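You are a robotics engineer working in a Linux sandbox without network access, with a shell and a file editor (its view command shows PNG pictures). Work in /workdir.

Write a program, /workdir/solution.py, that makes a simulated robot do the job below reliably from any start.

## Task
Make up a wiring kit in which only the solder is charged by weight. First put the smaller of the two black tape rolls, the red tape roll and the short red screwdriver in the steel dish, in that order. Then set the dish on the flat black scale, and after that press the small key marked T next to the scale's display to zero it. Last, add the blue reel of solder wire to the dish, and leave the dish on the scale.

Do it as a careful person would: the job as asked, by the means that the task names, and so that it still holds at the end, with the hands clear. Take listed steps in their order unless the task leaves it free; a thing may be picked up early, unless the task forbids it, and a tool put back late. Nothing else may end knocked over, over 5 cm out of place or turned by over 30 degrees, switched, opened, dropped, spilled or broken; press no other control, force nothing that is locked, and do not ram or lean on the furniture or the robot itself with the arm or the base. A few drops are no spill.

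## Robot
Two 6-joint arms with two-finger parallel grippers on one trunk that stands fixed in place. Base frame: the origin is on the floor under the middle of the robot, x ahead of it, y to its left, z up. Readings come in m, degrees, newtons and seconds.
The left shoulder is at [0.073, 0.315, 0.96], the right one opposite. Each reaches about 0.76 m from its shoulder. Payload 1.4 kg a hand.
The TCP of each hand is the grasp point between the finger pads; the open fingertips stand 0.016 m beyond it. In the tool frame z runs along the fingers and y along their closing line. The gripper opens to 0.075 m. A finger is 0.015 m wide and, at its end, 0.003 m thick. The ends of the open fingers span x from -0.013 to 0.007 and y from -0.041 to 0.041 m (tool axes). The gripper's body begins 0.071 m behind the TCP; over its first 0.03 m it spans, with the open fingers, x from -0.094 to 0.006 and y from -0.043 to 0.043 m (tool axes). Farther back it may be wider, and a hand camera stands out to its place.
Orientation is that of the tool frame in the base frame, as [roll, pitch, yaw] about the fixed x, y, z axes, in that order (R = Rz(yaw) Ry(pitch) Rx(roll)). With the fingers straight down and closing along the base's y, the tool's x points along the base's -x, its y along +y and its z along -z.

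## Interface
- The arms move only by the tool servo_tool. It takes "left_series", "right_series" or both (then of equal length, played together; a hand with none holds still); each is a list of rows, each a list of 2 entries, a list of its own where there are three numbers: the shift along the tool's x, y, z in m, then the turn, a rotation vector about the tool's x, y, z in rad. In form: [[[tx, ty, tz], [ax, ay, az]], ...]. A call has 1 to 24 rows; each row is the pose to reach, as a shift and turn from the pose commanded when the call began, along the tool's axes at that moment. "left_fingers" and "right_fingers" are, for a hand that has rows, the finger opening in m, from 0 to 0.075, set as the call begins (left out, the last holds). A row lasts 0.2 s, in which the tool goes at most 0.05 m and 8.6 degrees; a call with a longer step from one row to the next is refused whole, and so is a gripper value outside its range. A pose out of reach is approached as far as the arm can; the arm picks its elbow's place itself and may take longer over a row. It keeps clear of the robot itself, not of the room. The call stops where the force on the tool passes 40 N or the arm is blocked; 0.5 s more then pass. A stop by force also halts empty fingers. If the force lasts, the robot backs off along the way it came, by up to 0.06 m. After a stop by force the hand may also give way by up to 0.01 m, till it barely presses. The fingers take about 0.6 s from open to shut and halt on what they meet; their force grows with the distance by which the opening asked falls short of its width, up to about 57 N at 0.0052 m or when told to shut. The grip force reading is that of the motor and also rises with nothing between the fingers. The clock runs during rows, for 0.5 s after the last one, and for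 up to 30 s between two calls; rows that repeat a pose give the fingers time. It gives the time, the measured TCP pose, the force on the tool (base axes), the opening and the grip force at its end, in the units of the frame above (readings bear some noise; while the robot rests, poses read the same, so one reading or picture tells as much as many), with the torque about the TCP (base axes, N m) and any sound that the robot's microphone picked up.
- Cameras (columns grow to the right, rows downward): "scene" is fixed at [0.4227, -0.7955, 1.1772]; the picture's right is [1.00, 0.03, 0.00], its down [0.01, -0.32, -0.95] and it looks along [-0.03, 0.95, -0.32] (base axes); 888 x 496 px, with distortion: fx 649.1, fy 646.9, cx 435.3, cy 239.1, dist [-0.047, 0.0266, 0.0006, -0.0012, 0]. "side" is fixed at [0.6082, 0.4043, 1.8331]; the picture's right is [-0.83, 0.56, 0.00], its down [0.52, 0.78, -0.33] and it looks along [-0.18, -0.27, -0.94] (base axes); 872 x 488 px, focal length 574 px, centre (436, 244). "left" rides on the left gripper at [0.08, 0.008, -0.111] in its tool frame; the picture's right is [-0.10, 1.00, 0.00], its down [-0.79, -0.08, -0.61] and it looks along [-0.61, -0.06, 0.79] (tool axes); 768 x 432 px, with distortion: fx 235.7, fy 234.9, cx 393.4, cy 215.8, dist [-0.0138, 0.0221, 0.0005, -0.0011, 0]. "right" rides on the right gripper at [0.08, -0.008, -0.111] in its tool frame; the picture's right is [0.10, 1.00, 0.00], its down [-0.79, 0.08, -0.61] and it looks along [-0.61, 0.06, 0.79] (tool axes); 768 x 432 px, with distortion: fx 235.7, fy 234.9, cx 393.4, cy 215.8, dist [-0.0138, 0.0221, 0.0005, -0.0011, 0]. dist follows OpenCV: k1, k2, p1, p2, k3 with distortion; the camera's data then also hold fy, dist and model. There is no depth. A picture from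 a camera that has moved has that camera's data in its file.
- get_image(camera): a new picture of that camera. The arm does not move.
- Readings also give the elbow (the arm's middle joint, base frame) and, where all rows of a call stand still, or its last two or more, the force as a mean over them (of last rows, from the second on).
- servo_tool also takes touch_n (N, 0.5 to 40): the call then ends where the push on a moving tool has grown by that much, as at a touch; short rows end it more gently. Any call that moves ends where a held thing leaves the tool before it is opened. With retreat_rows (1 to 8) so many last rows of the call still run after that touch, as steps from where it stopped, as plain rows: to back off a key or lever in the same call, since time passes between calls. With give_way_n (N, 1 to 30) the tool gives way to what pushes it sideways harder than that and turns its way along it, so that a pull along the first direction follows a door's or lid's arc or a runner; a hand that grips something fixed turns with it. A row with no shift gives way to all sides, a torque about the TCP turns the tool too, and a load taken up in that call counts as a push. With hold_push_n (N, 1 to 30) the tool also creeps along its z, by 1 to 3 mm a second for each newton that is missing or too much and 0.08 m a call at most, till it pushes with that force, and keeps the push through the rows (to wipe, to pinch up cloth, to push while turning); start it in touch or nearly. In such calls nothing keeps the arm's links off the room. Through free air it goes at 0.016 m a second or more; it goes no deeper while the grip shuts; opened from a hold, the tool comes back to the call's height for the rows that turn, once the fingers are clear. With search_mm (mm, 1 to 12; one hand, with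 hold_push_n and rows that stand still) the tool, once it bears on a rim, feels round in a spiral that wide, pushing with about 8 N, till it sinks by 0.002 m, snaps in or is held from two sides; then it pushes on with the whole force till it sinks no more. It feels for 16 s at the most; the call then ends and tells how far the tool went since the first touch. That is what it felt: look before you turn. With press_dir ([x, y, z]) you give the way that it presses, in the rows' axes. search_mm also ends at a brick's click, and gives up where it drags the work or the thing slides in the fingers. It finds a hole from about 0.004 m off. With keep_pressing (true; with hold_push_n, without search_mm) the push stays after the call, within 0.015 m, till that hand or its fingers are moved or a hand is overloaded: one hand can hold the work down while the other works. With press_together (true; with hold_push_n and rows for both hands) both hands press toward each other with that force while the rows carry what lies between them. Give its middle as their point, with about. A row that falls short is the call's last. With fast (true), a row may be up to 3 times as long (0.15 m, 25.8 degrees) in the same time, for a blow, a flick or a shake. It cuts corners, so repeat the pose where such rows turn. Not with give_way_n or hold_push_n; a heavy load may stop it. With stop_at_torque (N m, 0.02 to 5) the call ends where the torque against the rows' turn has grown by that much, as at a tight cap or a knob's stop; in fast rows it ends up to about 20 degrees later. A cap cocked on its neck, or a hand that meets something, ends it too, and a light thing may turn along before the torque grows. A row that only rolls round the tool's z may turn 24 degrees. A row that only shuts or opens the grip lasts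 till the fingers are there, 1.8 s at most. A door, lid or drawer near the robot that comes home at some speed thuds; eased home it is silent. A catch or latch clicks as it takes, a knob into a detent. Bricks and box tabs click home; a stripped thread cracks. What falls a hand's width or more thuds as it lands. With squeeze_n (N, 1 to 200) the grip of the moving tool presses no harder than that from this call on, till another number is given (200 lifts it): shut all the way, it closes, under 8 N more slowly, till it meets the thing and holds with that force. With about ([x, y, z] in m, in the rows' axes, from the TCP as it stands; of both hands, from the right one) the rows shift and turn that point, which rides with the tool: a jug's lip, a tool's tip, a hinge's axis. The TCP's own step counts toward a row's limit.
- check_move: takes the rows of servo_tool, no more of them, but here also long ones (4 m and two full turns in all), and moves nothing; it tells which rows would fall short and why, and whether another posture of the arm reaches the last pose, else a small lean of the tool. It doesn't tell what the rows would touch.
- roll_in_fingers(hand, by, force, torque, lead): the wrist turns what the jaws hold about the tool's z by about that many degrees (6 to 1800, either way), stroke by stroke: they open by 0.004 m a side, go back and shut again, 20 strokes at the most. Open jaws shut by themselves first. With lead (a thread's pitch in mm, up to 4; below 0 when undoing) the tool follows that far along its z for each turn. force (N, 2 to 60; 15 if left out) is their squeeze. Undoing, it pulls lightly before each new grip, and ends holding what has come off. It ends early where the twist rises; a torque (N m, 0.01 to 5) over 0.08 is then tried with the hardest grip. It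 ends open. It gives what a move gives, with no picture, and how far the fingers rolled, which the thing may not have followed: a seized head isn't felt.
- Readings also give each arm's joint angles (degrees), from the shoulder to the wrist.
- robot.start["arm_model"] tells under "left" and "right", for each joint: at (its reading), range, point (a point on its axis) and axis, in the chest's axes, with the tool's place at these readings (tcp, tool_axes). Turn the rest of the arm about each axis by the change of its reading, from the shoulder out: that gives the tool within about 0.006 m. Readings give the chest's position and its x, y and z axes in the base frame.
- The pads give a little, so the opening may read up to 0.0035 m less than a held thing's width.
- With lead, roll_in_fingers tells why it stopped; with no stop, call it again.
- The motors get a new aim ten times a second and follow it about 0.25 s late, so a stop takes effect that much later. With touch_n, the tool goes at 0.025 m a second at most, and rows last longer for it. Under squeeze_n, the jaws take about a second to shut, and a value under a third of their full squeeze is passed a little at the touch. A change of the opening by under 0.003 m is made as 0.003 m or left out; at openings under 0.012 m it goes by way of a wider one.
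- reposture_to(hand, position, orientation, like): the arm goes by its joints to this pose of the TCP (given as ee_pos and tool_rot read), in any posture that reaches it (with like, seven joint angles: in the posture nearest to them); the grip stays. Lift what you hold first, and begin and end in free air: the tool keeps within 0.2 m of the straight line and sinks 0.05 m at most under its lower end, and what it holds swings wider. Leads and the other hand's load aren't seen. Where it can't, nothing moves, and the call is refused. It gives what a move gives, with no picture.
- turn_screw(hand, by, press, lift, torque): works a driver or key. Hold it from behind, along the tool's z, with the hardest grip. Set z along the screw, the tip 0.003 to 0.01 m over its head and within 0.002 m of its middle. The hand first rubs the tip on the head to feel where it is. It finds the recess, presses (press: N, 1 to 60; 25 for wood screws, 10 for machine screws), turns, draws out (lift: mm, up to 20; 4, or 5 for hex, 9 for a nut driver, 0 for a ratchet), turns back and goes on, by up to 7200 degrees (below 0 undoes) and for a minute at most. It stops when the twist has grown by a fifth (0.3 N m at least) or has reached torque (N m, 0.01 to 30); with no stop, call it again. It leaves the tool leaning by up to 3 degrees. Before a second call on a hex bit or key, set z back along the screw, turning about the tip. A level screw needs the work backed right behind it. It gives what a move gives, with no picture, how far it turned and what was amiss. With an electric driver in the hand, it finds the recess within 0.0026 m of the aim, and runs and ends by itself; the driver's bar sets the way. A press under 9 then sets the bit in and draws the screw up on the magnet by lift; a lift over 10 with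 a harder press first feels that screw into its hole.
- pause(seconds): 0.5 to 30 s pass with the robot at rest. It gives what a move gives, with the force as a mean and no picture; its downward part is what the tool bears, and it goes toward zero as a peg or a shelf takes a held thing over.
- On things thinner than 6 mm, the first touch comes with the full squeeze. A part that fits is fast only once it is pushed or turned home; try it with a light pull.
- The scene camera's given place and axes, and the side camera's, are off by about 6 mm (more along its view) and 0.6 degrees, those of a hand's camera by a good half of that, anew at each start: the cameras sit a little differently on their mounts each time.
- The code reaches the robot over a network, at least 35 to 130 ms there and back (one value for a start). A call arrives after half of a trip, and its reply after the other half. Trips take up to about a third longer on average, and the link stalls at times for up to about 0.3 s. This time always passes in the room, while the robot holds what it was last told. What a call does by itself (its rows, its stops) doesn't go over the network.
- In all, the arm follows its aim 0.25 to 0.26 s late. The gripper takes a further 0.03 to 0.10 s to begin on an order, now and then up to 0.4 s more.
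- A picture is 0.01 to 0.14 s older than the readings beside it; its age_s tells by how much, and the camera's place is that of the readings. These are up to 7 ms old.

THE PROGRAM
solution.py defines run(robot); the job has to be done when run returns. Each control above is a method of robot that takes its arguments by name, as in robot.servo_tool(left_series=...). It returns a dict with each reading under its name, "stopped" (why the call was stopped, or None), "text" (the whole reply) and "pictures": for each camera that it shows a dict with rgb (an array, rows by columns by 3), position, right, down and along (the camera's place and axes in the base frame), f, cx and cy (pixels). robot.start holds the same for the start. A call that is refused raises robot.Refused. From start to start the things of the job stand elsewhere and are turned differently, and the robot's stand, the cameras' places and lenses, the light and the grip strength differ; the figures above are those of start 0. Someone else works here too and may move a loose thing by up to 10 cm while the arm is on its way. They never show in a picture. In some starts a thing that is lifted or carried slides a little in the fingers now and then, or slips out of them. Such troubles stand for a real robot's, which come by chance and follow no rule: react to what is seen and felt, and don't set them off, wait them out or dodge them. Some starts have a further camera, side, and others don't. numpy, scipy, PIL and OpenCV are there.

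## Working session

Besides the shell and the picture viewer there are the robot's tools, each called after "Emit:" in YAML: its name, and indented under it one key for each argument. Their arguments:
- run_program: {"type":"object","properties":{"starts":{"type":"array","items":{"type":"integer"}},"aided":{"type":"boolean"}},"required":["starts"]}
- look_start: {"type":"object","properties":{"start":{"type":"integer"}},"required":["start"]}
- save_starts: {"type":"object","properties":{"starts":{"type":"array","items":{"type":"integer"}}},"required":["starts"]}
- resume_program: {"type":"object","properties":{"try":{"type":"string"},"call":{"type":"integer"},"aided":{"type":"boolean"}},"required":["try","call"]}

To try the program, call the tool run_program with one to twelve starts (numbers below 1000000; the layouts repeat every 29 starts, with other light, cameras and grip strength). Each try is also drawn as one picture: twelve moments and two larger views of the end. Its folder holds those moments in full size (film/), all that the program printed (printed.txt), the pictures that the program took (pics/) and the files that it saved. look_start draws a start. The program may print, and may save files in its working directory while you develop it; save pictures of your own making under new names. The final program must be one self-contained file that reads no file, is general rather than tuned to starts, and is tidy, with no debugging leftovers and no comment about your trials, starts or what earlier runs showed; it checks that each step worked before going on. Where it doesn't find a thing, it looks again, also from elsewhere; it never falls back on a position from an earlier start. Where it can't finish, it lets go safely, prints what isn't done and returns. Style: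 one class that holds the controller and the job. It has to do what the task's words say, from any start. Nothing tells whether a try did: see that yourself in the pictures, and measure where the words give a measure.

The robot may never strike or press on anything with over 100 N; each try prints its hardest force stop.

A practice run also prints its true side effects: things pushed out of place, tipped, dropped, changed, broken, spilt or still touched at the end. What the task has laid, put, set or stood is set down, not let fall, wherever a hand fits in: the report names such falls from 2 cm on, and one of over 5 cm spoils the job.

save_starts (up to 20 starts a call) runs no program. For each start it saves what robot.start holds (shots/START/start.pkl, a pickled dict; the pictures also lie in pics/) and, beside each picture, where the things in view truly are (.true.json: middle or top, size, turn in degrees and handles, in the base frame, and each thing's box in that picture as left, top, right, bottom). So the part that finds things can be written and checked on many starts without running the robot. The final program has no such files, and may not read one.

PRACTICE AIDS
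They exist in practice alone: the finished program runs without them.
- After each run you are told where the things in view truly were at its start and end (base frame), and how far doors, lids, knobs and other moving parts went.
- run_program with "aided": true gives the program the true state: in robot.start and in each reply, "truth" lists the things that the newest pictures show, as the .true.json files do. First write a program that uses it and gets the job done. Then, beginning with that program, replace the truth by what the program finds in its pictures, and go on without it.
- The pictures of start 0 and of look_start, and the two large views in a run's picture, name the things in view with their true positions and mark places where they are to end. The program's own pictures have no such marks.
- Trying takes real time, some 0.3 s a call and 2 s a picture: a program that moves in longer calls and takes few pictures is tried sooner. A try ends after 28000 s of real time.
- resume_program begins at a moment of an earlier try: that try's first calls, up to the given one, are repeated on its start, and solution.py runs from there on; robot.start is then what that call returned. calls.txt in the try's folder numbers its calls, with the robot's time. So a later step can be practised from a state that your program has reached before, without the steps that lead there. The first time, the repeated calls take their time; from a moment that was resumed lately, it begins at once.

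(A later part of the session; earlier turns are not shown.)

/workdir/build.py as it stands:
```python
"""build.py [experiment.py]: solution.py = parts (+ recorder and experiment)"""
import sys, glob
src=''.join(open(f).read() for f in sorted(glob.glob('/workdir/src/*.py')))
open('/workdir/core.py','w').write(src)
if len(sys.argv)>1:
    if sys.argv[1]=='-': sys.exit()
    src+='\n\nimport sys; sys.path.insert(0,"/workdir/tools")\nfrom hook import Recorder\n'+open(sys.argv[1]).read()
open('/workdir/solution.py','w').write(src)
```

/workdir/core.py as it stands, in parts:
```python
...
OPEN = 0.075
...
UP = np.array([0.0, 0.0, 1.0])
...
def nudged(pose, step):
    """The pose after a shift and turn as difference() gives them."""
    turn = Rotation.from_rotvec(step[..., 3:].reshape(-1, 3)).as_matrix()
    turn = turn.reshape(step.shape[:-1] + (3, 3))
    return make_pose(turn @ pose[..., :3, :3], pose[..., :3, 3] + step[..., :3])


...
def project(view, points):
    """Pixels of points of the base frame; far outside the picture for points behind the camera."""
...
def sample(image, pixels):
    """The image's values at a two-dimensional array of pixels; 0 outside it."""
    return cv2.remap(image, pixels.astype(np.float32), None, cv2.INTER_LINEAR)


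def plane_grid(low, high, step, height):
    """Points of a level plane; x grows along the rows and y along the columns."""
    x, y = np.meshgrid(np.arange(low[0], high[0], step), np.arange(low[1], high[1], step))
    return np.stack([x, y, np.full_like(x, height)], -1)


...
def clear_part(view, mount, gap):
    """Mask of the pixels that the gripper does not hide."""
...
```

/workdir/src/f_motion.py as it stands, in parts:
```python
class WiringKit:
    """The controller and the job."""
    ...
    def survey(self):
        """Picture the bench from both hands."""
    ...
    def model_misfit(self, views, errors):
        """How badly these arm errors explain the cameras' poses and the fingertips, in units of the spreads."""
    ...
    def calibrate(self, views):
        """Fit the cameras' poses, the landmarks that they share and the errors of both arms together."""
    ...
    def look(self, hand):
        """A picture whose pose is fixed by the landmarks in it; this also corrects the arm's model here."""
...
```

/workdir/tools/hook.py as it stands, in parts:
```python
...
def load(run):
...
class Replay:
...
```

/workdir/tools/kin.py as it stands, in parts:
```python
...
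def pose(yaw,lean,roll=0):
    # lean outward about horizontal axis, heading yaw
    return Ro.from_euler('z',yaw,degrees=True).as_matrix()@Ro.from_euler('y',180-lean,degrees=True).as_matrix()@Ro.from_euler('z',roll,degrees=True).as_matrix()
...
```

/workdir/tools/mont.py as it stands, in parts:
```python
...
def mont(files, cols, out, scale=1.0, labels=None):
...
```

Emit:
run_program:
  starts: [1,3,9,19,12]
  aided: true

```text
start 1: the program ran to its end; ended at 146 s after 72 calls; force stops 0; side effects: none; picture: runs/009_start1/film.png
truly, at the start (base frame, m): insulating tape middle [0.543, 0.308, 0.786], turned -90.0 degrees; steel parts dish middle [0.424, 0.327, 0.783], turned -92.0 degrees; insulating tape middle [0.552, 0.295, 0.768], turned -90.0 degrees; short screwdriver middle [0.732, 0.303, 0.77], turned -99.0 degrees; kitchen scale middle [0.476, -0.188, 0.769], turned 97.0 degrees; kitchen scale tare button middle [0.554, -0.123, 0.779], slid to -0.0 (shut 0.0, open 0.002); solder reel middle [0.434, 0.008, 0.783], turned 18.0 degrees; handle rest middle [0.439, 0.13, 0.808], turned -152.0 degrees; soldering iron middle [0.559, 0.195, 0.837], turned 28.0 degrees; guitar string middle [0.501, 0.509, 0.767]; guitar string middle [0.502, 0.577, 0.777]; slip-joint pliers handle middle [0.545, 0.146, 0.768], turned to 0.0 degrees (shut 0.0, open 28.0); guitar string middle [0.543, 0.591, 0.776]; slip-joint pliers middle [0.555, 0.172, 0.768], turned -155.0 degrees; guitar string middle [0.488, 0.753, 0.815]; guitar string middle [0.491, 0.757, 0.813]
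truly, at the end (base frame, m): insulating tape middle [0.543, 0.308, 0.786], turned -90.0 degrees; steel parts dish middle [0.424, 0.327, 0.783], turned -92.0 degrees; insulating tape middle [0.552, 0.295, 0.768], turned -90.0 degrees; short screwdriver middle [0.732, 0.303, 0.77], turned -99.0 degrees; kitchen scale middle [0.476, -0.188, 0.769], turned 97.0 degrees; kitchen scale tare button middle [0.554, -0.123, 0.779], slid to -0.0 (shut 0.0, open 0.002); solder reel middle [0.429, -0.049, 0.783], turned 19.0 degrees; handle rest middle [0.439, 0.13, 0.808], turned -152.0 degrees; cloth tape middle [0.629, 0.046, 0.784], turned -90.0 degrees; soldering iron middle [0.559, 0.195, 0.837], turned 28.0 degrees; slip-joint pliers handle middle [0.545, 0.146, 0.768], turned to 0.0 degrees (shut 0.0, open 28.0); lid middle [0.692, -0.159, 0.824], turned -155.0 degrees; slip-joint pliers middle [0.555, 0.172, 0.768], turned -155.0 degrees; flux jar middle [0.692, -0.159, 0.794], turned -155.0 degrees; drilling block middle [0.716, -0.069, 0.802], turned -152.0 degrees; guitar string middle [0.501, 0.509, 0.767]
truly, parts that move: kitchen scale tare button slides from 0 (shut) to 2 (open) mm: -0 at the start, -0 to -0 on the way, -0 at the end; slip-joint pliers handle turns from 0 (shut) to 28 (open) degrees: 0 at the start, 0 to 0 on the way, 0 at the end; long-nose pliers handle turns from 0 (shut) to 28 (open) degrees: -0 at the start, -0 to -0 on the way, -0 at the end; sixth tuner key turns from 0 (shut) to 360 (open) degrees: -0 at the start, -0 to -0 on the way, -0 at the end; fifth tuner key turns from 0 (shut) to 360 (open) degrees: -0 at the start, -0 to -0 on the way, -0 at the end; third tuner key turns from 0 (shut) to 360 (open) degrees: -0 at the start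, -0 to -0 on the way, -0 at the end; fourth tuner key turns from 0 (shut) to 360 (open) degrees: -0 at the start, -0 to -0 on the way, -0 at the end

start 3: the program ran to its end; ended at 145 s after 72 calls; force stops 0; side effects: none; picture: runs/009_start3/film.png
truly, at the start (base frame, m): insulating tape middle [0.493, 0.208, 0.786], turned -90.0 degrees; steel parts dish middle [0.374, 0.227, 0.783], turned -92.0 degrees; insulating tape middle [0.502, 0.195, 0.768], turned -90.0 degrees; short screwdriver middle [0.682, 0.203, 0.77], turned -99.0 degrees; kitchen scale middle [0.412, -0.305, 0.769], turned 126.0 degrees; kitchen scale tare button middle [0.45, -0.21, 0.779], slid to -0.0 (shut 0.0, open 0.002); solder reel middle [0.36, -0.08, 0.783], turned 74.0 degrees; handle rest middle [0.389, 0.03, 0.808], turned -152.0 degrees; string offcut middle [0.414, 0.488, 0.763]; guitar string middle [0.452, 0.477, 0.777]; soldering iron middle [0.509, 0.095, 0.837], turned 28.0 degrees; guitar string middle [0.438, 0.653, 0.815]; guitar string middle [0.451, 0.409, 0.767]; guitar string middle [0.441, 0.657, 0.813]; guitar string middle [0.433, 0.666, 0.814]; guitar string middle [0.493, 0.491, 0.776]
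truly, at the end (base frame, m): insulating tape middle [0.493, 0.208, 0.786], turned -90.0 degrees; steel parts dish middle [0.374, 0.227, 0.783], turned -92.0 degrees; insulating tape middle [0.502, 0.195, 0.768], turned -90.0 degrees; short screwdriver middle [0.682, 0.203, 0.77], turned -99.0 degrees; kitchen scale middle [0.412, -0.305, 0.769], turned 126.0 degrees; kitchen scale tare button middle [0.45, -0.21, 0.779], slid to -0.0 (shut 0.0, open 0.002); solder reel middle [0.36, -0.08, 0.783], turned 74.0 degrees; handle rest middle [0.389, 0.03, 0.808], turned -152.0 degrees; soldering iron middle [0.509, 0.095, 0.837], turned 28.0 degrees; slip-joint pliers handle middle [0.495, 0.046, 0.768], turned to 0.0 degrees (shut 0.0, open 28.0); cloth tape middle [0.579, -0.054, 0.784], turned -90.0 degrees; slip-joint pliers middle [0.505, 0.072, 0.768], turned -155.0 degrees; string offcut middle [0.414, 0.488, 0.763]; guitar string middle [0.452, 0.477, 0.777]; guitar string middle [0.451, 0.409, 0.767]; guitar string middle [0.438, 0.653, 0.815]
truly, parts that move: kitchen scale tare button slides from 0 (shut) to 2 (open) mm: -0 at the start, -0 to -0 on the way, -0 at the end; sixth tuner key turns from 0 (shut) to 360 (open) degrees: -0 at the start, -0 to -0 on the way, -0 at the end; fifth tuner key turns from 0 (shut) to 360 (open) degrees: -0 at the start, -0 to -0 on the way, -0 at the end; long-nose pliers handle turns from 0 (shut) to 28 (open) degrees: -0 at the start, -0 to -0 on the way, -0 at the end; fourth tuner key turns from 0 (shut) to 360 (open) degrees: -0 at the start, -0 to -0 on the way, -0 at the end; third tuner key turns from 0 (shut) to 360 (open) degrees: -0 at the start, -0 to -0 on the way, -0 at the end; second tuner key turns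 from 0 (shut) to 360 (open) degrees: -0 at the start, -0 to -0 on the way, -0 at the end; slip-joint pliers handle turns from 0 (shut) to 28 (open) degrees: 0 at the start, 0 to 0 on the way, 0 at the end

start 9: the program ran to its end; ended at 142 s after 72 calls; force stops 0; side effects: none; picture: runs/009_start9/film.png
truly, at the start (base frame, m): insulating tape middle [0.543, 0.208, 0.786], turned -90.0 degrees; steel parts dish middle [0.424, 0.227, 0.783], turned -92.0 degrees; insulating tape middle [0.552, 0.195, 0.768], turned -90.0 degrees; short screwdriver middle [0.732, 0.203, 0.77], turned -99.0 degrees; kitchen scale middle [0.476, -0.238, 0.769], turned 70.0 degrees; kitchen scale tare button middle [0.576, -0.216, 0.779], slid to -0.0 (shut 0.0, open 0.002); solder reel middle [0.467, -0.065, 0.783], turned -74.0 degrees; handle rest middle [0.439, 0.03, 0.808], turned -152.0 degrees; soldering iron middle [0.559, 0.095, 0.837], turned 28.0 degrees; guitar string middle [0.501, 0.409, 0.767]; slip-joint pliers middle [0.555, 0.072, 0.768], turned -155.0 degrees; long-nose pliers handle middle [0.599, 0.248, 0.766], turned to -0.0 degrees (shut 0.0, open 28.0); tape scrap middle [0.597, 0.182, 0.766], turned -90.0 degrees; long-nose pliers middle [0.618, 0.264, 0.766], turned -173.0 degrees; slip-joint pliers handle middle [0.545, 0.046, 0.768], turned to 0.0 degrees (shut 0.0, open 28.0); guitar string middle [0.502, 0.477, 0.777]
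truly, at the end (base frame, m): insulating tape middle [0.543, 0.208, 0.786], turned -90.0 degrees; steel parts dish middle [0.424, 0.227, 0.783], turned -92.0 degrees; insulating tape middle [0.552, 0.195, 0.768], turned -90.0 degrees; short screwdriver middle [0.732, 0.203, 0.77], turned -99.0 degrees; kitchen scale middle [0.476, -0.238, 0.769], turned 70.0 degrees; kitchen scale tare button middle [0.576, -0.216, 0.779], slid to -0.0 (shut 0.0, open 0.002); solder reel middle [0.467, -0.065, 0.783], turned -74.0 degrees; handle rest middle [0.439, 0.03, 0.808], turned -152.0 degrees; soldering iron middle [0.559, 0.095, 0.837], turned 28.0 degrees; slip-joint pliers handle middle [0.545, 0.046, 0.768], turned to 0.0 degrees (shut 0.0, open 28.0); cloth tape middle [0.629, -0.054, 0.784], turned -90.0 degrees; slip-joint pliers middle [0.555, 0.072, 0.768], turned -155.0 degrees; long spring middle [0.656, 0.017, 0.764], turned -55.0 degrees; drilling block middle [0.716, -0.169, 0.802], turned -152.0 degrees; lid middle [0.714, 0.052, 0.988], turned -152.0 degrees; lid middle [0.692, -0.259, 0.824], turned -155.0 degrees
truly, parts that move: kitchen scale tare button slides from 0 (shut) to 2 (open) mm: -0 at the start, -0 to -0 on the way, -0 at the end; long-nose pliers handle turns from 0 (shut) to 28 (open) degrees: -0 at the start, -0 to -0 on the way, -0 at the end; slip-joint pliers handle turns from 0 (shut) to 28 (open) degrees: 0 at the start, 0 to 0 on the way, 0 at the end; sixth tuner key turns from 0 (shut) to 360 (open) degrees: -0 at the start, -0 to -0 on the way, -0 at the end; fifth tuner key turns from 0 (shut) to 360 (open) degrees: -0 at the start, -0 to -0 on the way, -0 at the end; fourth tuner key turns from 0 (shut) to 360 (open) degrees: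 -0 at the start, -0 to -0 on the way, -0 at the end

start 19: the program ran to its end; ended at 144 s after 72 calls; force stops 0; side effects: none; picture: runs/009_start19/film.png
truly, at the start (base frame, m): insulating tape middle [0.543, 0.308, 0.786], turned -90.0 degrees; steel parts dish middle [0.424, 0.327, 0.783], turned -92.0 degrees; insulating tape middle [0.552, 0.295, 0.768], turned -90.0 degrees; short screwdriver middle [0.732, 0.303, 0.77], turned -99.0 degrees; kitchen scale middle [0.497, -0.173, 0.769], turned -13.0 degrees; kitchen scale tare button middle [0.532, -0.269, 0.779], slid to -0.0 (shut 0.0, open 0.002); solder reel middle [0.421, 0.031, 0.783], turned 155.0 degrees; handle rest middle [0.439, 0.13, 0.808], turned -152.0 degrees; guitar string middle [0.501, 0.509, 0.767]; guitar string middle [0.502, 0.577, 0.777]; soldering iron middle [0.559, 0.195, 0.837], turned 28.0 degrees; guitar string middle [0.543, 0.591, 0.776]; guitar string middle [0.488, 0.753, 0.815]; guitar neck middle [0.579, 0.56, 0.781], turned -33.0 degrees; slip-joint pliers handle middle [0.545, 0.146, 0.768], turned to 0.0 degrees (shut 0.0, open 28.0); guitar string middle [0.491, 0.757, 0.813]
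truly, at the end (base frame, m): insulating tape middle [0.543, 0.308, 0.786], turned -90.0 degrees; steel parts dish middle [0.424, 0.327, 0.783], turned -92.0 degrees; insulating tape middle [0.552, 0.295, 0.768], turned -90.0 degrees; short screwdriver middle [0.732, 0.303, 0.77], turned -99.0 degrees; kitchen scale middle [0.497, -0.173, 0.769], turned -13.0 degrees; kitchen scale tare button middle [0.532, -0.269, 0.779], slid to -0.0 (shut 0.0, open 0.002); solder reel middle [0.421, 0.031, 0.783], turned 155.0 degrees; handle rest middle [0.439, 0.13, 0.808], turned -152.0 degrees; soldering iron middle [0.559, 0.195, 0.837], turned 28.0 degrees; slip-joint pliers handle middle [0.545, 0.146, 0.768], turned to 0.0 degrees (shut 0.0, open 28.0); cloth tape middle [0.629, 0.046, 0.784], turned -90.0 degrees; slip-joint pliers middle [0.555, 0.172, 0.768], turned -155.0 degrees; long spring middle [0.656, 0.117, 0.764], turned -55.0 degrees; string offcut middle [0.464, 0.588, 0.763]; lid middle [0.692, -0.159, 0.824], turned -155.0 degrees; guitar string middle [0.501, 0.509, 0.767]
truly, parts that move: kitchen scale tare button slides from 0 (shut) to 2 (open) mm: -0 at the start, -0 to -0 on the way, -0 at the end; slip-joint pliers handle turns from 0 (shut) to 28 (open) degrees: 0 at the start, 0 to 0 on the way, 0 at the end; long-nose pliers handle turns from 0 (shut) to 28 (open) degrees: -0 at the start, -0 to -0 on the way, -0 at the end; sixth tuner key turns from 0 (shut) to 360 (open) degrees: -0 at the start, -0 to -0 on the way, -0 at the end; fifth tuner key turns from 0 (shut) to 360 (open) degrees: -0 at the start, -0 to -0 on the way, -0 at the end

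start 12: the program ran to its end; ended at 142 s after 72 calls; force stops 0; side effects: none; picture: runs/009_start12/film.png
truly, at the start (base frame, m): insulating tape middle [0.543, 0.258, 0.786], turned -90.0 degrees; steel parts dish middle [0.424, 0.277, 0.783], turned -92.0 degrees; insulating tape middle [0.552, 0.245, 0.768], turned -90.0 degrees; short screwdriver middle [0.732, 0.253, 0.77], turned -99.0 degrees; kitchen scale middle [0.461, -0.2, 0.769], turned -56.0 degrees; kitchen scale tare button middle [0.42, -0.293, 0.779], slid to -0.0 (shut 0.0, open 0.002); solder reel middle [0.5, -0.01, 0.783], turned -102.0 degrees; handle rest middle [0.439, 0.08, 0.808], turned -152.0 degrees; guitar string middle [0.502, 0.527, 0.777]; guitar string middle [0.501, 0.459, 0.767]; guitar string middle [0.488, 0.703, 0.815]; guitar string middle [0.49, 0.707, 0.813]; guitar string middle [0.483, 0.716, 0.814]; soldering iron middle [0.559, 0.145, 0.837], turned 28.0 degrees; guitar string middle [0.543, 0.541, 0.776]; guitar neck middle [0.579, 0.51, 0.781], turned -33.0 degrees
truly, at the end (base frame, m): insulating tape middle [0.543, 0.258, 0.786], turned -90.0 degrees; steel parts dish middle [0.424, 0.277, 0.783], turned -92.0 degrees; insulating tape middle [0.552, 0.245, 0.768], turned -90.0 degrees; short screwdriver middle [0.732, 0.253, 0.77], turned -99.0 degrees; kitchen scale middle [0.461, -0.2, 0.769], turned -56.0 degrees; kitchen scale tare button middle [0.42, -0.293, 0.779], slid to -0.0 (shut 0.0, open 0.002); solder reel middle [0.5, -0.01, 0.783], turned -102.0 degrees; handle rest middle [0.439, 0.08, 0.808], turned -152.0 degrees; soldering iron middle [0.559, 0.145, 0.837], turned 28.0 degrees; cloth tape middle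 [0.629, -0.004, 0.784], turned -90.0 degrees; slip-joint pliers handle middle [0.545, 0.096, 0.768], turned to 0.0 degrees (shut 0.0, open 28.0); slip-joint pliers middle [0.555, 0.122, 0.768], turned -155.0 degrees; long spring middle [0.656, 0.067, 0.764], turned -55.0 degrees; lid middle [0.714, 0.103, 0.988], turned -152.0 degrees; alcohol bottle middle [0.714, 0.103, 0.876], turned -152.0 degrees; drilling block middle [0.716, -0.118, 0.802], turned -152.0 degrees
truly, parts that move: kitchen scale tare button slides from 0 (shut) to 2 (open) mm: -0 at the start, -0 to -0 on the way, -0 at the end; sixth tuner key turns from 0 (shut) to 360 (open) degrees: -0 at the start, -0 to -0 on the way, -0 at the end; long-nose pliers handle turns from 0 (shut) to 28 (open) degrees: -0 at the start, -0 to -0 on the way, -0 at the end; fifth tuner key turns from 0 (shut) to 360 (open) degrees: -0 at the start, -0 to -0 on the way, -0 at the end; slip-joint pliers handle turns from 0 (shut) to 28 (open) degrees: 0 at the start, 0 to 0 on the way, 0 at the end; fourth tuner key turns from 0 (shut) to 360 (open) degrees: -0 at the start, -0 to -0 on the way, -0 at the end
```

```bash
cd /workdir; for r in runs/009*; do echo $r; cat $r/log.txt | cut -c1-80| sed 's/steel parts //; s/kitchen scale/scale/; s/  */ /g' | awk '{printf "%s | ", $0}' | cut -c1-800; echo; done
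```

```text
runs/009_start1
[45 68s] survey | [45 97s] calibrated 1022 | [48 112s] dish 3 76 [ 0. -1.9 0.5 -0. -0.1 -0.2] | [50 115s] black tape 15 46 [-1.2 0.7 0.3 0. -0. 0.1] | [52 118s] black tape 20 19 [-1. 0.9 0.9 0.1 0. -0. ] | [54 121s] black tape 15 33 [-1.3 1.2 0.7 0.1 -0. 0.1] | [56 124s] short screwdriver 34 26 [-1.2 -1.2 -0.5 -0.1 0.1 -0.1] | [58 126s] short screwdriver 35 18 [-0.8 1.2 -1.4 0.1 0.2 0.1] | [60 130s] dish 3 23 [-0.1 -1.3 -0.4 -0.1 -0. -0.2] | [64 137s] scale 3 38 [ 0.4 -0.4 0.5 0.1 0. -0. ] | [66 141s] solder reel 12 50 [-0.2 0.6 0.3 0.1 -0. -0.1] | [68 144s] solder reel 5 20 [-1.9 2. 0.6 0.1 0.2 0.2] | [70 149s] scale tare button 16 27 [ 0. 0.4 0.4 -0. -0. 0.1] | [72 152s] solder reel 3 24 [-0.6 0. 0.5 0.1 -0.1 -0. ] | 

runs/009_start12
[45 68s] survey | [45 109s] calibrated 1067 | [48 125s] dish 3 56 [-0.2 0.5 0.7 -0.1 -0. 0. ] | [50 128s] black tape 15 32 [-0.8 1. -0.2 0.1 -0. 0. ] | [52 130s] black tape 20 16 [-0.4 0.8 0.1 0.2 -0. -0. ] | [54 134s] black tape 15 25 [-0. 1.5 -0.5 0.1 -0. 0.1] | [56 137s] short screwdriver 34 31 [ 0.4 -0.8 1.6 -0. -0.2 -0. ] | [58 139s] short screwdriver 35 19 [-2.1 1.4 -1.6 0. 0.2 0.1] | [60 143s] dish 3 23 [-0.2 -1.4 0.7 0. 0. -0.2] | [64 151s] scale 3 17 [ 0.3 -0.2 0.6 -0. -0. -0. ] | [66 155s] solder reel 21 50 [ 0.5 0.3 0.3 0.1 -0. 0. ] | [68 158s] solder reel 11 15 [-0.5 -0.1 0.2 -0.1 0.1 -0.1] | [70 161s] scale tare button 10 22 [ 0.3 0.3 -0.7 -0.1 0. 0.2] | [72 165s] solder reel 15 55 [ 1.3 -0.7 0.6 0. 0.1 -0.1] | 

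runs/009_start19
[45 68s] survey | [45 115s] calibrated 1082 | [48 131s] dish 3 75 [-0.1 -1.4 1.2 -0. -0. -0.3] | [50 135s] black tape 15 40 [ 0.3 1.1 1. 0.1 -0.1 0.1] | [52 138s] black tape 20 17 [ 0.5 1.1 1.1 0.2 -0.1 0. ] | [54 141s] black tape 15 35 [-0. 0.6 0.5 0.1 -0.1 0. ] | [56 144s] short screwdriver 34 36 [-1.9 -1.6 0.5 -0.1 -0.2 -0.2] | [58 147s] short screwdriver 35 16 [-2.6 1.3 -1.3 -0. 0.1 0.1] | [60 151s] dish 3 15 [-0. -1.5 0.1 -0.1 0.1 -0.1] | [64 159s] scale 6 43 [ 0.7 -1.1 1. 0. -0. -0.1] | [66 162s] solder reel 12 61 [ 0.4 -0.1 1.5 0.2 -0.1 -0.1] | [68 164s] solder reel 5 28 [-0.2 0.7 1.9 0.2 -0. 0.1] | [70 169s] scale tare button 10 36 [ 0.7 0.3 0.1 -0. -0.1 0.2] | [72 174s] solder reel 9 48 [ 0.8 -0.3 1. 0.1 -0.1 -0. ] | 

runs/009_start3
[45 69s] survey | [45 116s] calibrated 1074 | [48 134s] dish 0 43 [ 0.1 0.8 0.3 0. -0. -0. ] | [50 137s] black tape 15 21 [-0.6 -1.9 -0. -0.1 -0.1 -0.2] | [52 140s] black tape 20 4 [-0.5 -2. 0.5 -0.1 0. -0.2] | [54 143s] black tape 15 33 [-0.8 -0.3 -0. 0. -0.1 -0.1] | [56 146s] short screwdriver 25 34 [-1.9 -1.4 -1.1 0. 0.2 -0.2] | [58 149s] short screwdriver 35 9 [-1.1 0.4 -2. 0.1 0.2 0. ] | [60 153s] dish 0 45 [ 0.3 0.4 0.1 0.1 -0.1 0. ] | [64 160s] scale 0 15 [ 0.5 1.5 -0.2 0. 0. 0.1] | [66 164s] solder reel 0 37 [ 0.4 0.1 0.3 -0. -0. -0.1] | [68 166s] solder reel 5 21 [-0.6 -0.6 -0.6 -0. 0.2 -0. ] | [70 169s] scale tare button 10 32 [ 0.3 0.5 -0. -0. 0.2 0.2] | [72 173s] solder reel 0 31 [-0.1 -0. -0.1 -0. 0. -0.1] | 

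runs/009_start9
[45 69s] survey | [45 111s] calibrated 1343 | [48 127s] dish 3 62 [-0.2 -0.6 -0.4 -0. -0.1 -0.1] | [50 130s] black tape 15 38 [-2. -2.5 -0.2 -0.1 -0. -0.2] | [52 134s] black tape 20 15 [-3.3 -2.2 0. 0. 0. -0.2] | [54 138s] black tape 15 36 [-1.3 -1.1 -0.9 0. -0.1 -0.1] | [56 142s] short screwdriver 37 49 [-2. -2.2 -1.2 0. -0.1 -0.2] | [58 145s] short screwdriver 38 19 [-1.1 -0.1 -1. -0.1 0. -0.1] | [60 149s] dish 3 56 [ 0.9 0. -0.2 -0. -0. -0. ] | [64 156s] scale 3 17 [ 0.4 1.6 0.8 0.1 -0.1 0.2] | [66 159s] solder reel 9 46 [ 0.1 0.1 0.9 0. -0.1 -0. ] | [68 162s] solder reel 5 25 [-1.1 -0.7 0.8 -0.1 0. 0. ] | [70 166s] scale tare button 16 29 [ 1.5 1.1 0.6 0.1 -0.1 0.2] | [72 169s] solder reel 6 35 [-0.2 -0.3 1.2 0.1 -0.1 -0.1] | 
```

```bash
cd /workdir; cat >> tools/dev.py <<'E'
def calibrated(run,fresh=False):
    f=run+'/cal.pkl'; R=Replay(run); k=WiringKit(R); V=k.survey()
    if os.path.exists(f) and not fresh:
        poses,errs,k.landmarks=pickle.load(open(f,'rb'))
        for h in errs: k.arms[h].errors=errs[h]
        for v,p in zip(V,poses): v.pose=p; v.clear=clear_part(v,nudged(v.mount,errs[v.hand][12:]),OPEN)
    else:
        k.calibrate(V); pickle.dump(([v.pose for v in V],{h:a.errors for h,a in k.arms.items()},k.landmarks),open(f,'wb'))
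    return R,k,V
def later(R,k):
    """remaining looks of a run"""
    out=[]
    while R.i<R.stop:
        n,kw,r=R.L[R.i+1]
        if n=='get_image':
            v=k.look(kw['camera']); v.call=R.i; v.truth=dict(R.truth); out.append(v)
        else: k.reply=getattr(R,n)()
    return out
def bgr(v): return v.rgb[...,::-1].copy()
def up(im): return np.ascontiguousarray(np.swapaxes(im,0,1)[::-1,::-1])
E
python3 build.py -; cat > /tmp/t1.py <<'E'
import sys; sys.path.insert(0,'/workdir/tools')
from dev import *
for run in sorted(glob.glob('runs/009*')):
    t=time.time(); R,k,V=calibrated(run); print(run,time.time()-t)
    for h,a in k.arms.items():
        m=nudged(a.mount,a.errors[12:]); r=a.tips@m[:3,:3].T
        print('  ',h[0],np.degrees(a.errors[:12]),a.errors[12:15]*1e3,np.degrees(a.errors[15:]),'tips',((m[:3,3]+r*((0.016-m[2,3])/r[:,2:]))*1e3)[:,:2].ravel())
    print('  ',(k.model_misfit(V,np.r_[k.arms['left'].errors,k.arms['right'].errors])[:6*len(V)].reshape(-1,6)).std(0))
    T=later(R,k)
    for v in V+T: v.rgb=v.rgb.copy()
    R0=Replay(run); k0=WiringKit(R0); k0.survey()
    pickle.dump((V,T,R0.truth),open(run+'/views.pkl','wb'))
E
python3 /tmp/t1.py
```

```text
runs/009_start1 20.679340362548828
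   l [-0.2 -0.3  0.3  0.8  0.2 -4.   0.  -1.4 -0.3 -4.5 -6.2 -1.1] [-3.4  1.8 -2.1] [-0.2  0.1  0.2] tips [  6.  -39.1   5.7  38.7]
   r [-0.7  0.1 -0.7  0.8 -3.1 -2.1  0.  -2.   0.5 -3.2 -1.2 -3.4] [-3.1  2.1  2.7] [-0.3 -0.1 -0.2] tips [  6.1 -39.2   6.   39.3]
   [0.5 0.6 0.5 0.5 0.5 0.7]
runs/009_start12 15.266353368759155
   l [ 1.2  0.5 -0.9 -2.1 -1.  -1.1  0.  -0.9  1.4 -3.6 -4.6 -5.2] [-6.5 -2.3  7.6] [-0.4 -0.1 -0.1] tips [  5.8 -39.    6.2  39.4]
   r [-1.6 -0.3 -0.1  0.6 -0.6 -2.6  0.  -1.6 -0.2 -2.6 -4.3 -7.2] [ 5.5  0.5 -2.7] [-0.1 -0.5  0. ] tips [  6.3 -39.3   5.9  39. ]
   [0.5 0.6 0.3 0.4 0.4 0.9]
runs/009_start19 25.81130838394165
   l [-2.2 -0.1  0.4  2.  -1.9 -0.2  0.  -1.8 -0.8 -5.4 -4.5 -3.2] [-4.1  0.6  4.4] [-0.3  0.1 -0.2] tips [  5.9 -39.    6.1  39.3]
   r [ 1.6 -0.7 -0.4 -0.7  0.2  1.5  0.  -4.1  0.6 -3.1 -3.1 -3.6] [ 1.2  3.  -0.3] [ 0.1 -0.3  0.1] tips [  6.1 -39.2   6.   39. ]
   [0.6 0.5 0.5 0.4 0.4 1. ]
runs/009_start3 39.403719663619995
   l [-1.1  0.4  0.1  1.1 -1.3 -2.4  0.  -0.2 -0.6 -4.9 -3.9 -9. ] [-1.5 -1.6 -2. ] [ 0.1 -0.   0. ] tips [  6.  -39.1   6.1  39.3]
   r [ 0.5 -0.1 -0.1  0.4  0.8  2.9  0.  -1.9 -0.1 -2.8 -5.9 -4.5] [-3.4  3.5  5.1] [ 0.5 -0.3 -0.3] tips [  6.1 -38.9   5.8  39.1]
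   [0.4 0.5 0.4 0.4 0.4 0.9]
runs/009_start9 35.453203439712524
   l [-1.5 -0.7 -0.2  0.7 -1.4 -0.5  0.  -1.2  0.3 -3.2 -3.6 -4.8] [-1.9  3.   0.3] [-0.6 -0.1  0.4] tips [  6.  -39.6   6.1  39. ]
   r [ 1.  -1.  -1.1 -0.2  0.6  1.   0.  -3.2  1.1 -3.1 -6.2 -3.9] [ 0.6 -1.8  0.5] [-0.1 -0.1 -0.1] tips [  5.8 -38.8   6.   39.1]
   [0.7 0.6 0.5 0.5 0.5 0.8]
```

```bash
cd /workdir; cat > /tmp/t2.py <<'E'
import sys; sys.path.insert(0,'/workdir/tools')
from dev import *
def straight(view):
    size=view.rgb.shape[1::-1]
    maps=cv2.initUndistortRectifyMap(view.lens,view.dist,None,view.lens,size,cv2.CV_32FC2)[0]
    im=np.sqrt(view.rgb.astype(np.float32)/255+0.02)
    return sample(np.dstack([im,view.clear]),maps)
def warp(view,im,low,step,shape,z):
    M=np.array([[step,0,low[0]],[0,step,low[1]],[0,0,z]])-np.outer(view.pose[:3,3],[0,0,1])
    H=view.lens@view.pose[:3,:3].T@M
    out=cv2.warpPerspective(im,H,shape[::-1],flags=cv2.INTER_LINEAR|cv2.WARP_INVERSE_MAP)
    return out,H
def sweep(V,low=(0.28,-0.5),high=(0.86,0.56),step=0.002,win=7):
    g=plane_grid(low,high,step,0); shape=g.shape[:2]; Z=np.r_[np.arange(0.748,0.87,0.004),np.arange(0.872,1.0,0.003)]
    S=[straight(v) for v in V]; vol=[]; 
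    for z in Z:
        tot=np.zeros(shape+(3,),np.float32); wsum=np.zeros(shape,np.float32); w2=np.zeros(shape,np.float32); own=np.zeros(shape,np.float32)
        for v,s in zip(V,S):
            o,H=warp(v,s,low,step,shape,z); c=v.pose[:3,3]; h=c[2]-z
            d2=((g[...,0]-c[0])**2+(g[...,1]-c[1])**2).astype(np.float32)
            w=cv2.erode(o[...,3],np.ones((win+2,win+2)))*(h*h/(h*h+d2))**1.0*(d2<(2.2*h)**2)
            a=np.ascontiguousarray(o[...,:3]); a=a-cv2.blur(a,(win,win)); e=cv2.blur((a*a).sum(2),(win,win))
            n=1/np.sqrt(e+0.0008); tot+=a*(w*n)[...,None]; wsum+=w; w2+=w*w; own+=w*w*e*n*n
        pair=wsum**2-w2
        vol.append((cv2.blur((tot*tot).sum(2),(win,win))-own)/(pair+0.5))
    return Z,np.array(vol)
if __name__=='__main__':
  for run in sys.argv[1:]:
    V,T,tr=pickle.load(open(run+'/views.pkl','rb')); t=time.time(); Z,vol=sweep(V); print(time.time()-t)
    pickle.dump((Z,vol.astype(np.float16)),open(run+'/vol.pkl','wb'))
    best=vol.max(0); z=Z[vol.argmax(0)]
    col=cv2.applyColorMap(np.uint8(np.clip((z-0.75)/0.13,0,1)*255),cv2.COLORMAP_TURBO); col[best<0.25]=0
    mont([up(col),up(np.uint8(np.clip(best,0,1)*255))],1,'view/a.png',2.5)
E
python3 /tmp/t2.py runs/009_start1
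```

```text
88.69860649108887
```

View /workdir/view/a.png

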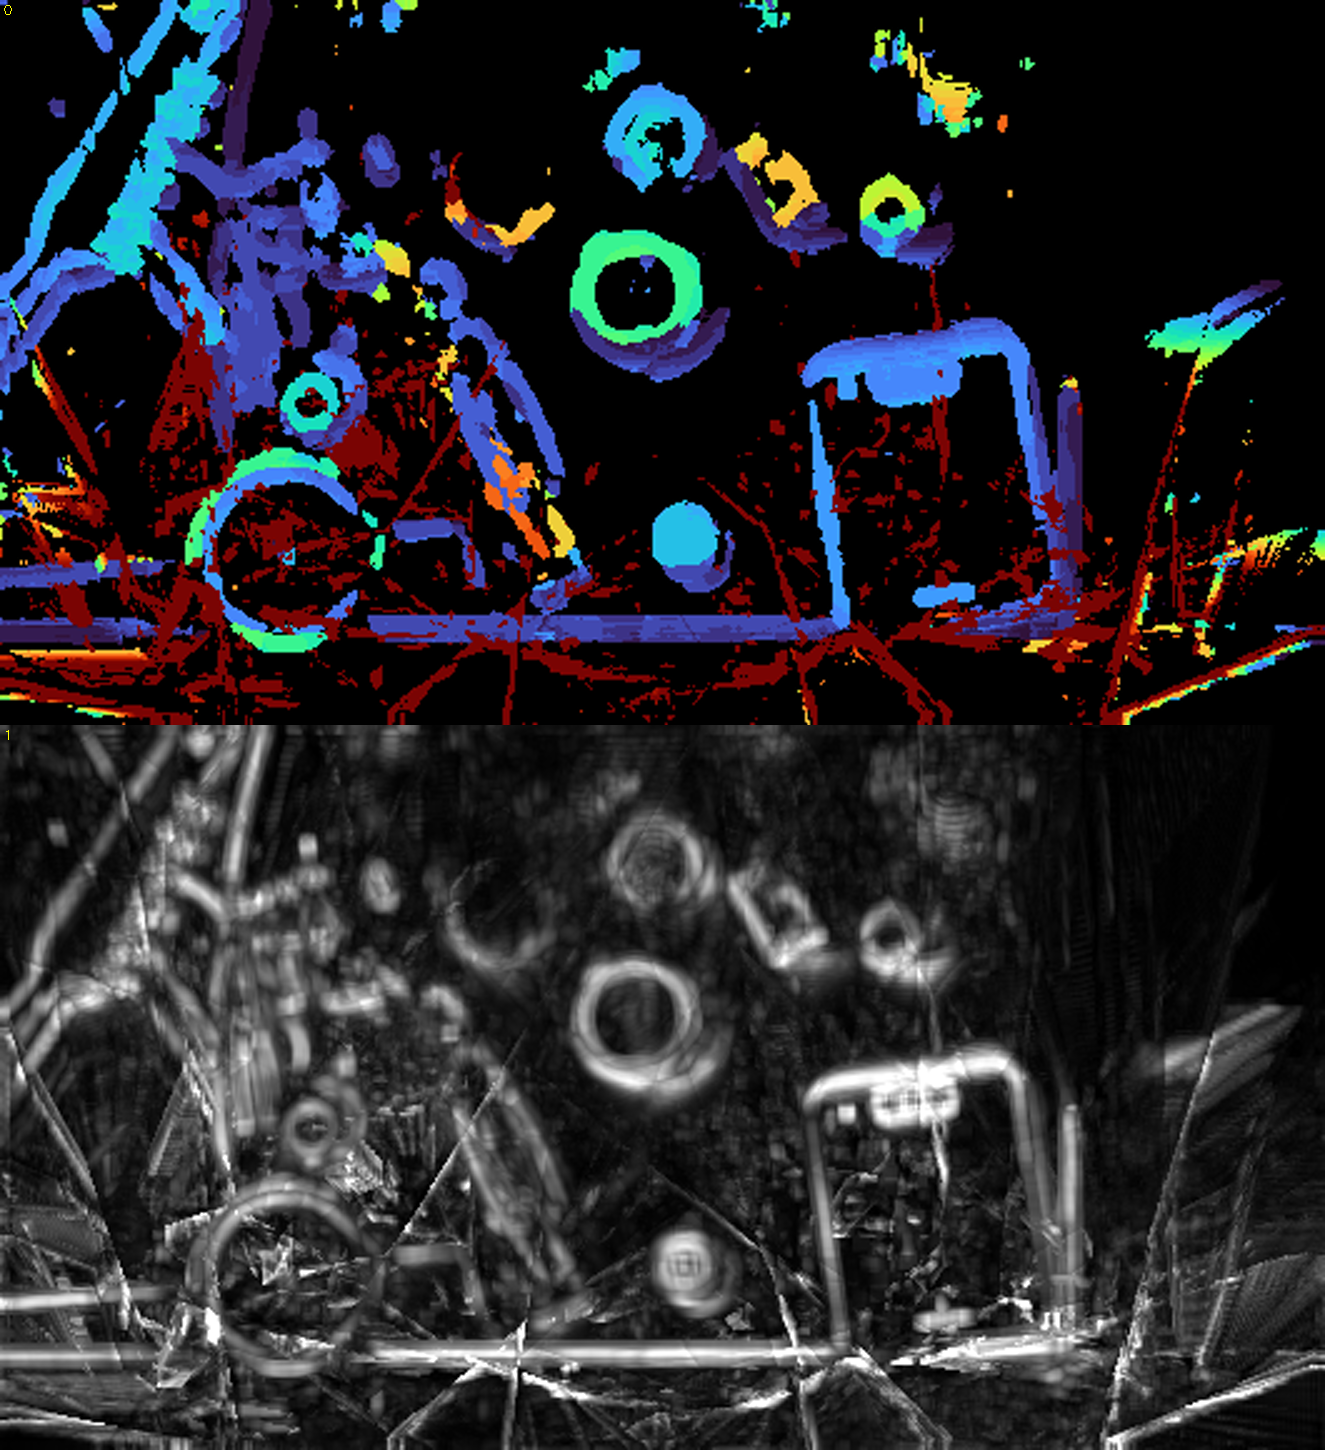

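```bash
cd /workdir; cat > /tmp/t3.py <<'E'
import sys; sys.path[:0]=['/workdir/tools','/tmp']
from dev import *; from t2 import warp
def straight(view,im):
    size=view.rgb.shape[1::-1]
    maps=cv2.initUndistortRectifyMap(view.lens,view.dist,None,view.lens,size,cv2.CV_32FC2)[0]
    return sample(np.dstack([im*view.clear,view.clear]),maps)
def balance(v,bench=0.76):
    g=plane_grid((0.3,-0.5),(0.85,0.6),0.005,bench); px=project(v,g); c=sample(v.rgb,px)[sample(v.clear,px)>0.99].astype(np.float32)
    lo=c.min(1); pale=c[lo>=np.percentile(lo,85)]
    v.white=np.median(pale,0); v.tone=v.rgb/v.white.astype(np.float32)
def hull(V,low=(0.28,-0.5),high=(0.86,0.56),step=0.004):
    g=plane_grid(low,high,step,0); shape=g.shape[:2]; Z=np.arange(0.76,1.0,0.004)
    S=[]
    for v in V:
        balance(v); t=v.tone; mx=t.max(2); mn=t.min(2)
        pale=np.clip((mn-0.35)/0.2,0,1)*np.clip((mn/(mx+1e-3)-0.55)/0.15,0,1)
        green=np.clip(((t[...,1]-np.maximum(t[...,0],t[...,2]))/(mx+0.05)-0.1)/0.1,0,1)
        thing=1-np.maximum(pale,green); thing=cv2.dilate(thing,np.ones((3,3))); v.thing=thing
        S.append(straight(v,thing.astype(np.float32)))
    vol=[]
    for z in Z:
        tot=0
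        for v,s in zip(V,S):
            o,H=warp(v,s,low,step,shape,z); c=v.pose[:3,3]; h=c[2]-z
            d2=((g[...,0]-c[0])**2+(g[...,1]-c[1])**2).astype(np.float32)
            front=((g-c+[0,0,z])@v.pose[:3,2])>0.03
            tot=tot+o*(front*h*h/(h*h+d2))[...,None]
        vol.append(tot[...,0]/(tot[...,1]+0.05))
    return Z,np.array(vol)
if __name__=='__main__':
  ims=[]
  for run in sys.argv[1:]:
    V,T,tr=pickle.load(open(run+'/views.pkl','rb')); t=time.time(); Z,vol=hull(V); print(time.time()-t,[v.white.astype(int).tolist() for v in V[::3]])
    occ=vol>0.9; z=(occ*Z[:,None,None]).max(0)
    col=cv2.applyColorMap(np.uint8(np.clip((z-0.75)/0.15,0,1)*255),cv2.COLORMAP_TURBO); col[z==0]=0
    ims.append(cv2.resize(up(col),None,fx=5,fy=5,interpolation=cv2.INTER_NEAREST))
  mont(ims,1,'view/a.png')
E
python3 /tmp/t3.py runs/009_start1 runs/009_start3
```

```text
7.0367796421051025 [[210, 202, 198], [244, 235, 230], [246, 240, 238], [242, 234, 232], [255, 253, 246], [237, 231, 223], [246, 232, 222]]
6.16155219078064 [[223, 211, 207], [226, 214, 209], [238, 226, 218], [254, 244, 240], [254, 240, 237], [239, 223, 218], [255, 248, 243]]
```

View /workdir/view/a.png

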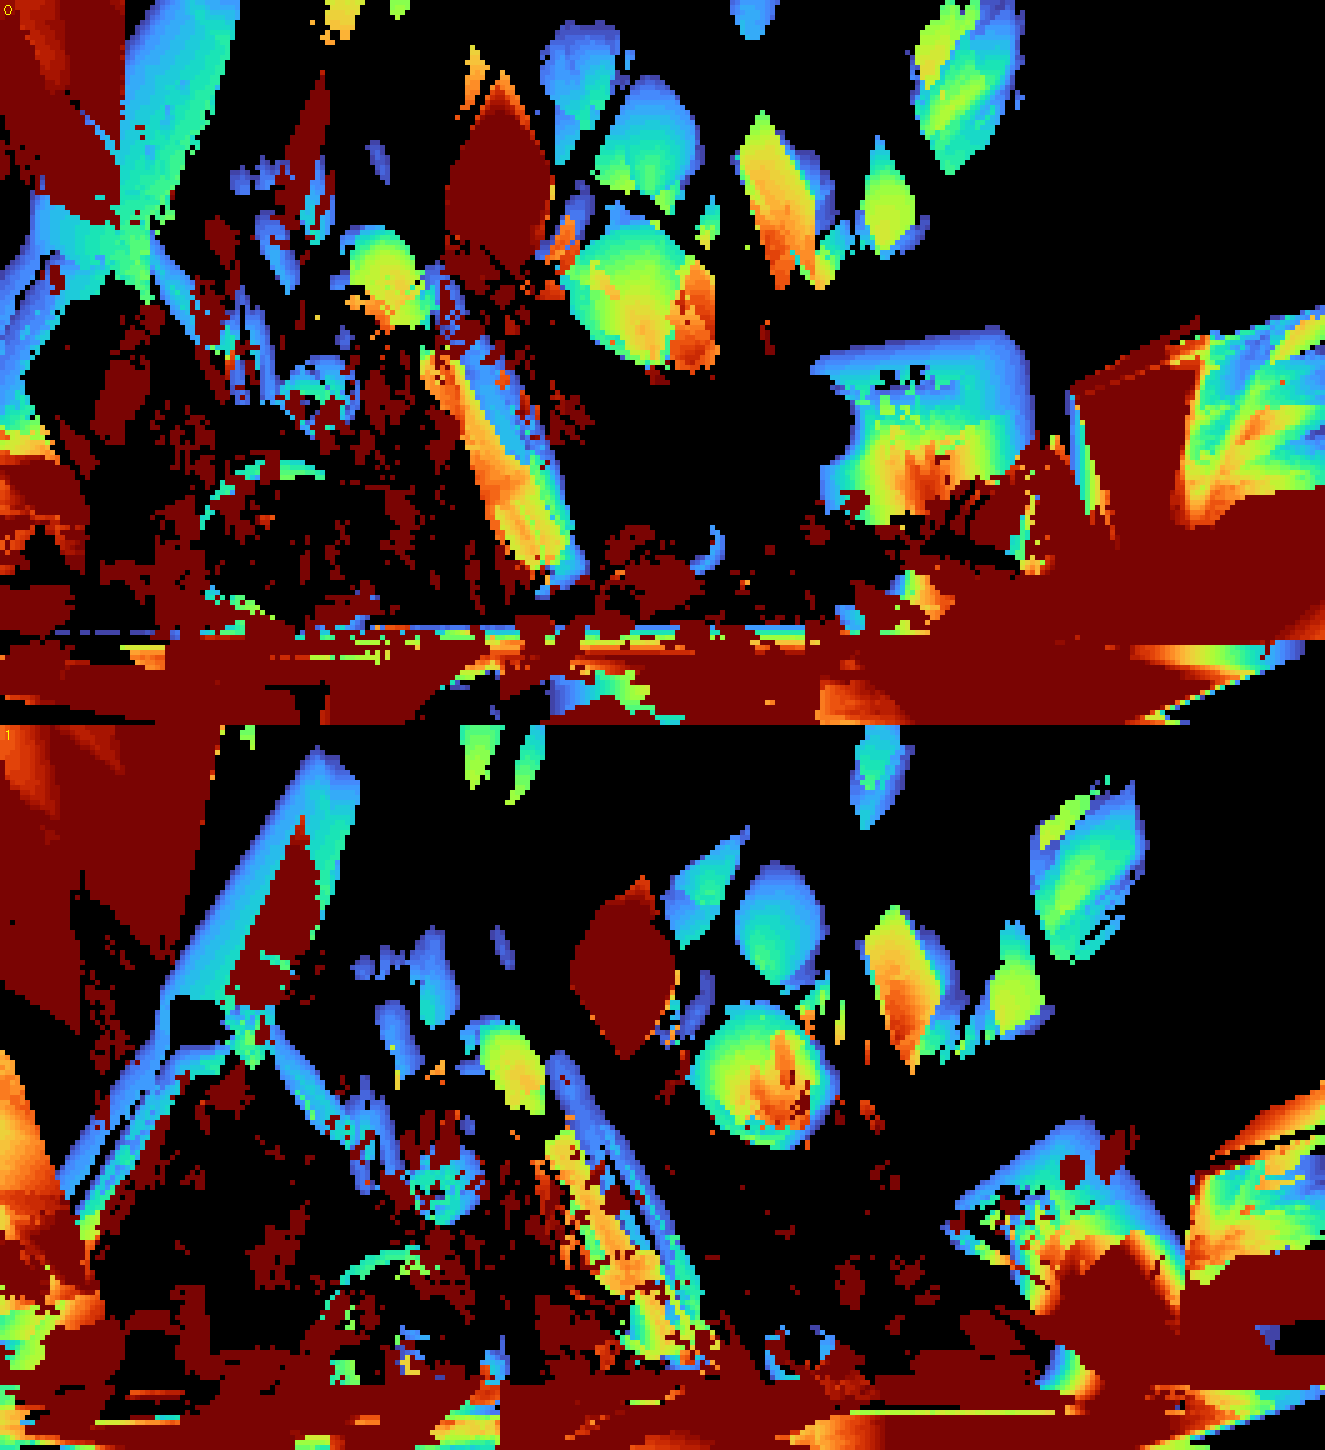

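```bash
cd /workdir; cat > /tmp/t4.py <<'E'
import sys; sys.path[:0]=['/workdir/tools','/tmp']
from dev import *; from t3 import balance
def clutter(v):
    t=v.tone; mx=t.max(2); mn=t.min(2)
    pale=np.clip((mn-0.4)/0.2,0,1)*np.clip((mn/(mx+1e-3)-0.6)/0.15,0,1)
    small=cv2.resize(v.rgb,None,fx=0.25,fy=0.25,interpolation=cv2.INTER_AREA)
    broad=cv2.resize(cv2.medianBlur(small,27),v.rgb.shape[1::-1])/v.white
    odd=np.clip((np.abs(np.sqrt(t)-np.sqrt(broad)).max(2)-0.1)/0.1,0,1)
    return cv2.dilate(np.float32(odd*(1-pale)),np.ones((3,3)))
def hull(V,low=(0.24,-0.5),high=(0.86,0.56),step=0.004):
    g=plane_grid(low,high,step,0.76); Z=np.arange(0.0,0.15,0.004); P=(g+Z[:,None,None,None]*UP).astype(np.float32); P2=P.reshape(-1,P.shape[2],3)
    tot=0;ws=0
    for v in V:
        balance(v); c=clutter(v); px=project(v,P2); o=sample(np.dstack([c*v.clear,v.clear]),px)
        d=P2-v.pose[:3,3].astype(np.float32); w=d[...,2]**2/(d*d).sum(-1)
        tot=tot+o*w[...,None]
    vol=(tot[...,0]/(tot[...,1]+0.15)).reshape(P.shape[:3])
    return Z,vol
if __name__=='__main__':
  ims=[]
  for run in sys.argv[1:]:
    V,T,tr=pickle.load(open(run+'/views.pkl','rb')); t=time.time(); Z,vol=hull(V); print(time.time()-t)
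    occ=vol>0.76; lab=ndimage.label(occ,np.ones((3,3,3)))[0]; keep=np.unique(lab[:20]); cnt=np.bincount(lab.ravel()); occ&=np.isin(lab,keep)&(cnt[lab]>20)
    z=(occ*(Z[:,None,None]+1e-4)).max(0)
    col=cv2.applyColorMap(np.uint8(np.clip(z/0.15,0,1)*255),cv2.COLORMAP_TURBO); col[z==0]=0
    ims.append(cv2.resize(up(col),None,fx=5,fy=5,interpolation=cv2.INTER_NEAREST))
  mont(ims,1,'view/a.png')
E
python3 /tmp/t4.py runs/009_start1 runs/009_start3
```

```text
13.580612421035767
13.930580377578735
```

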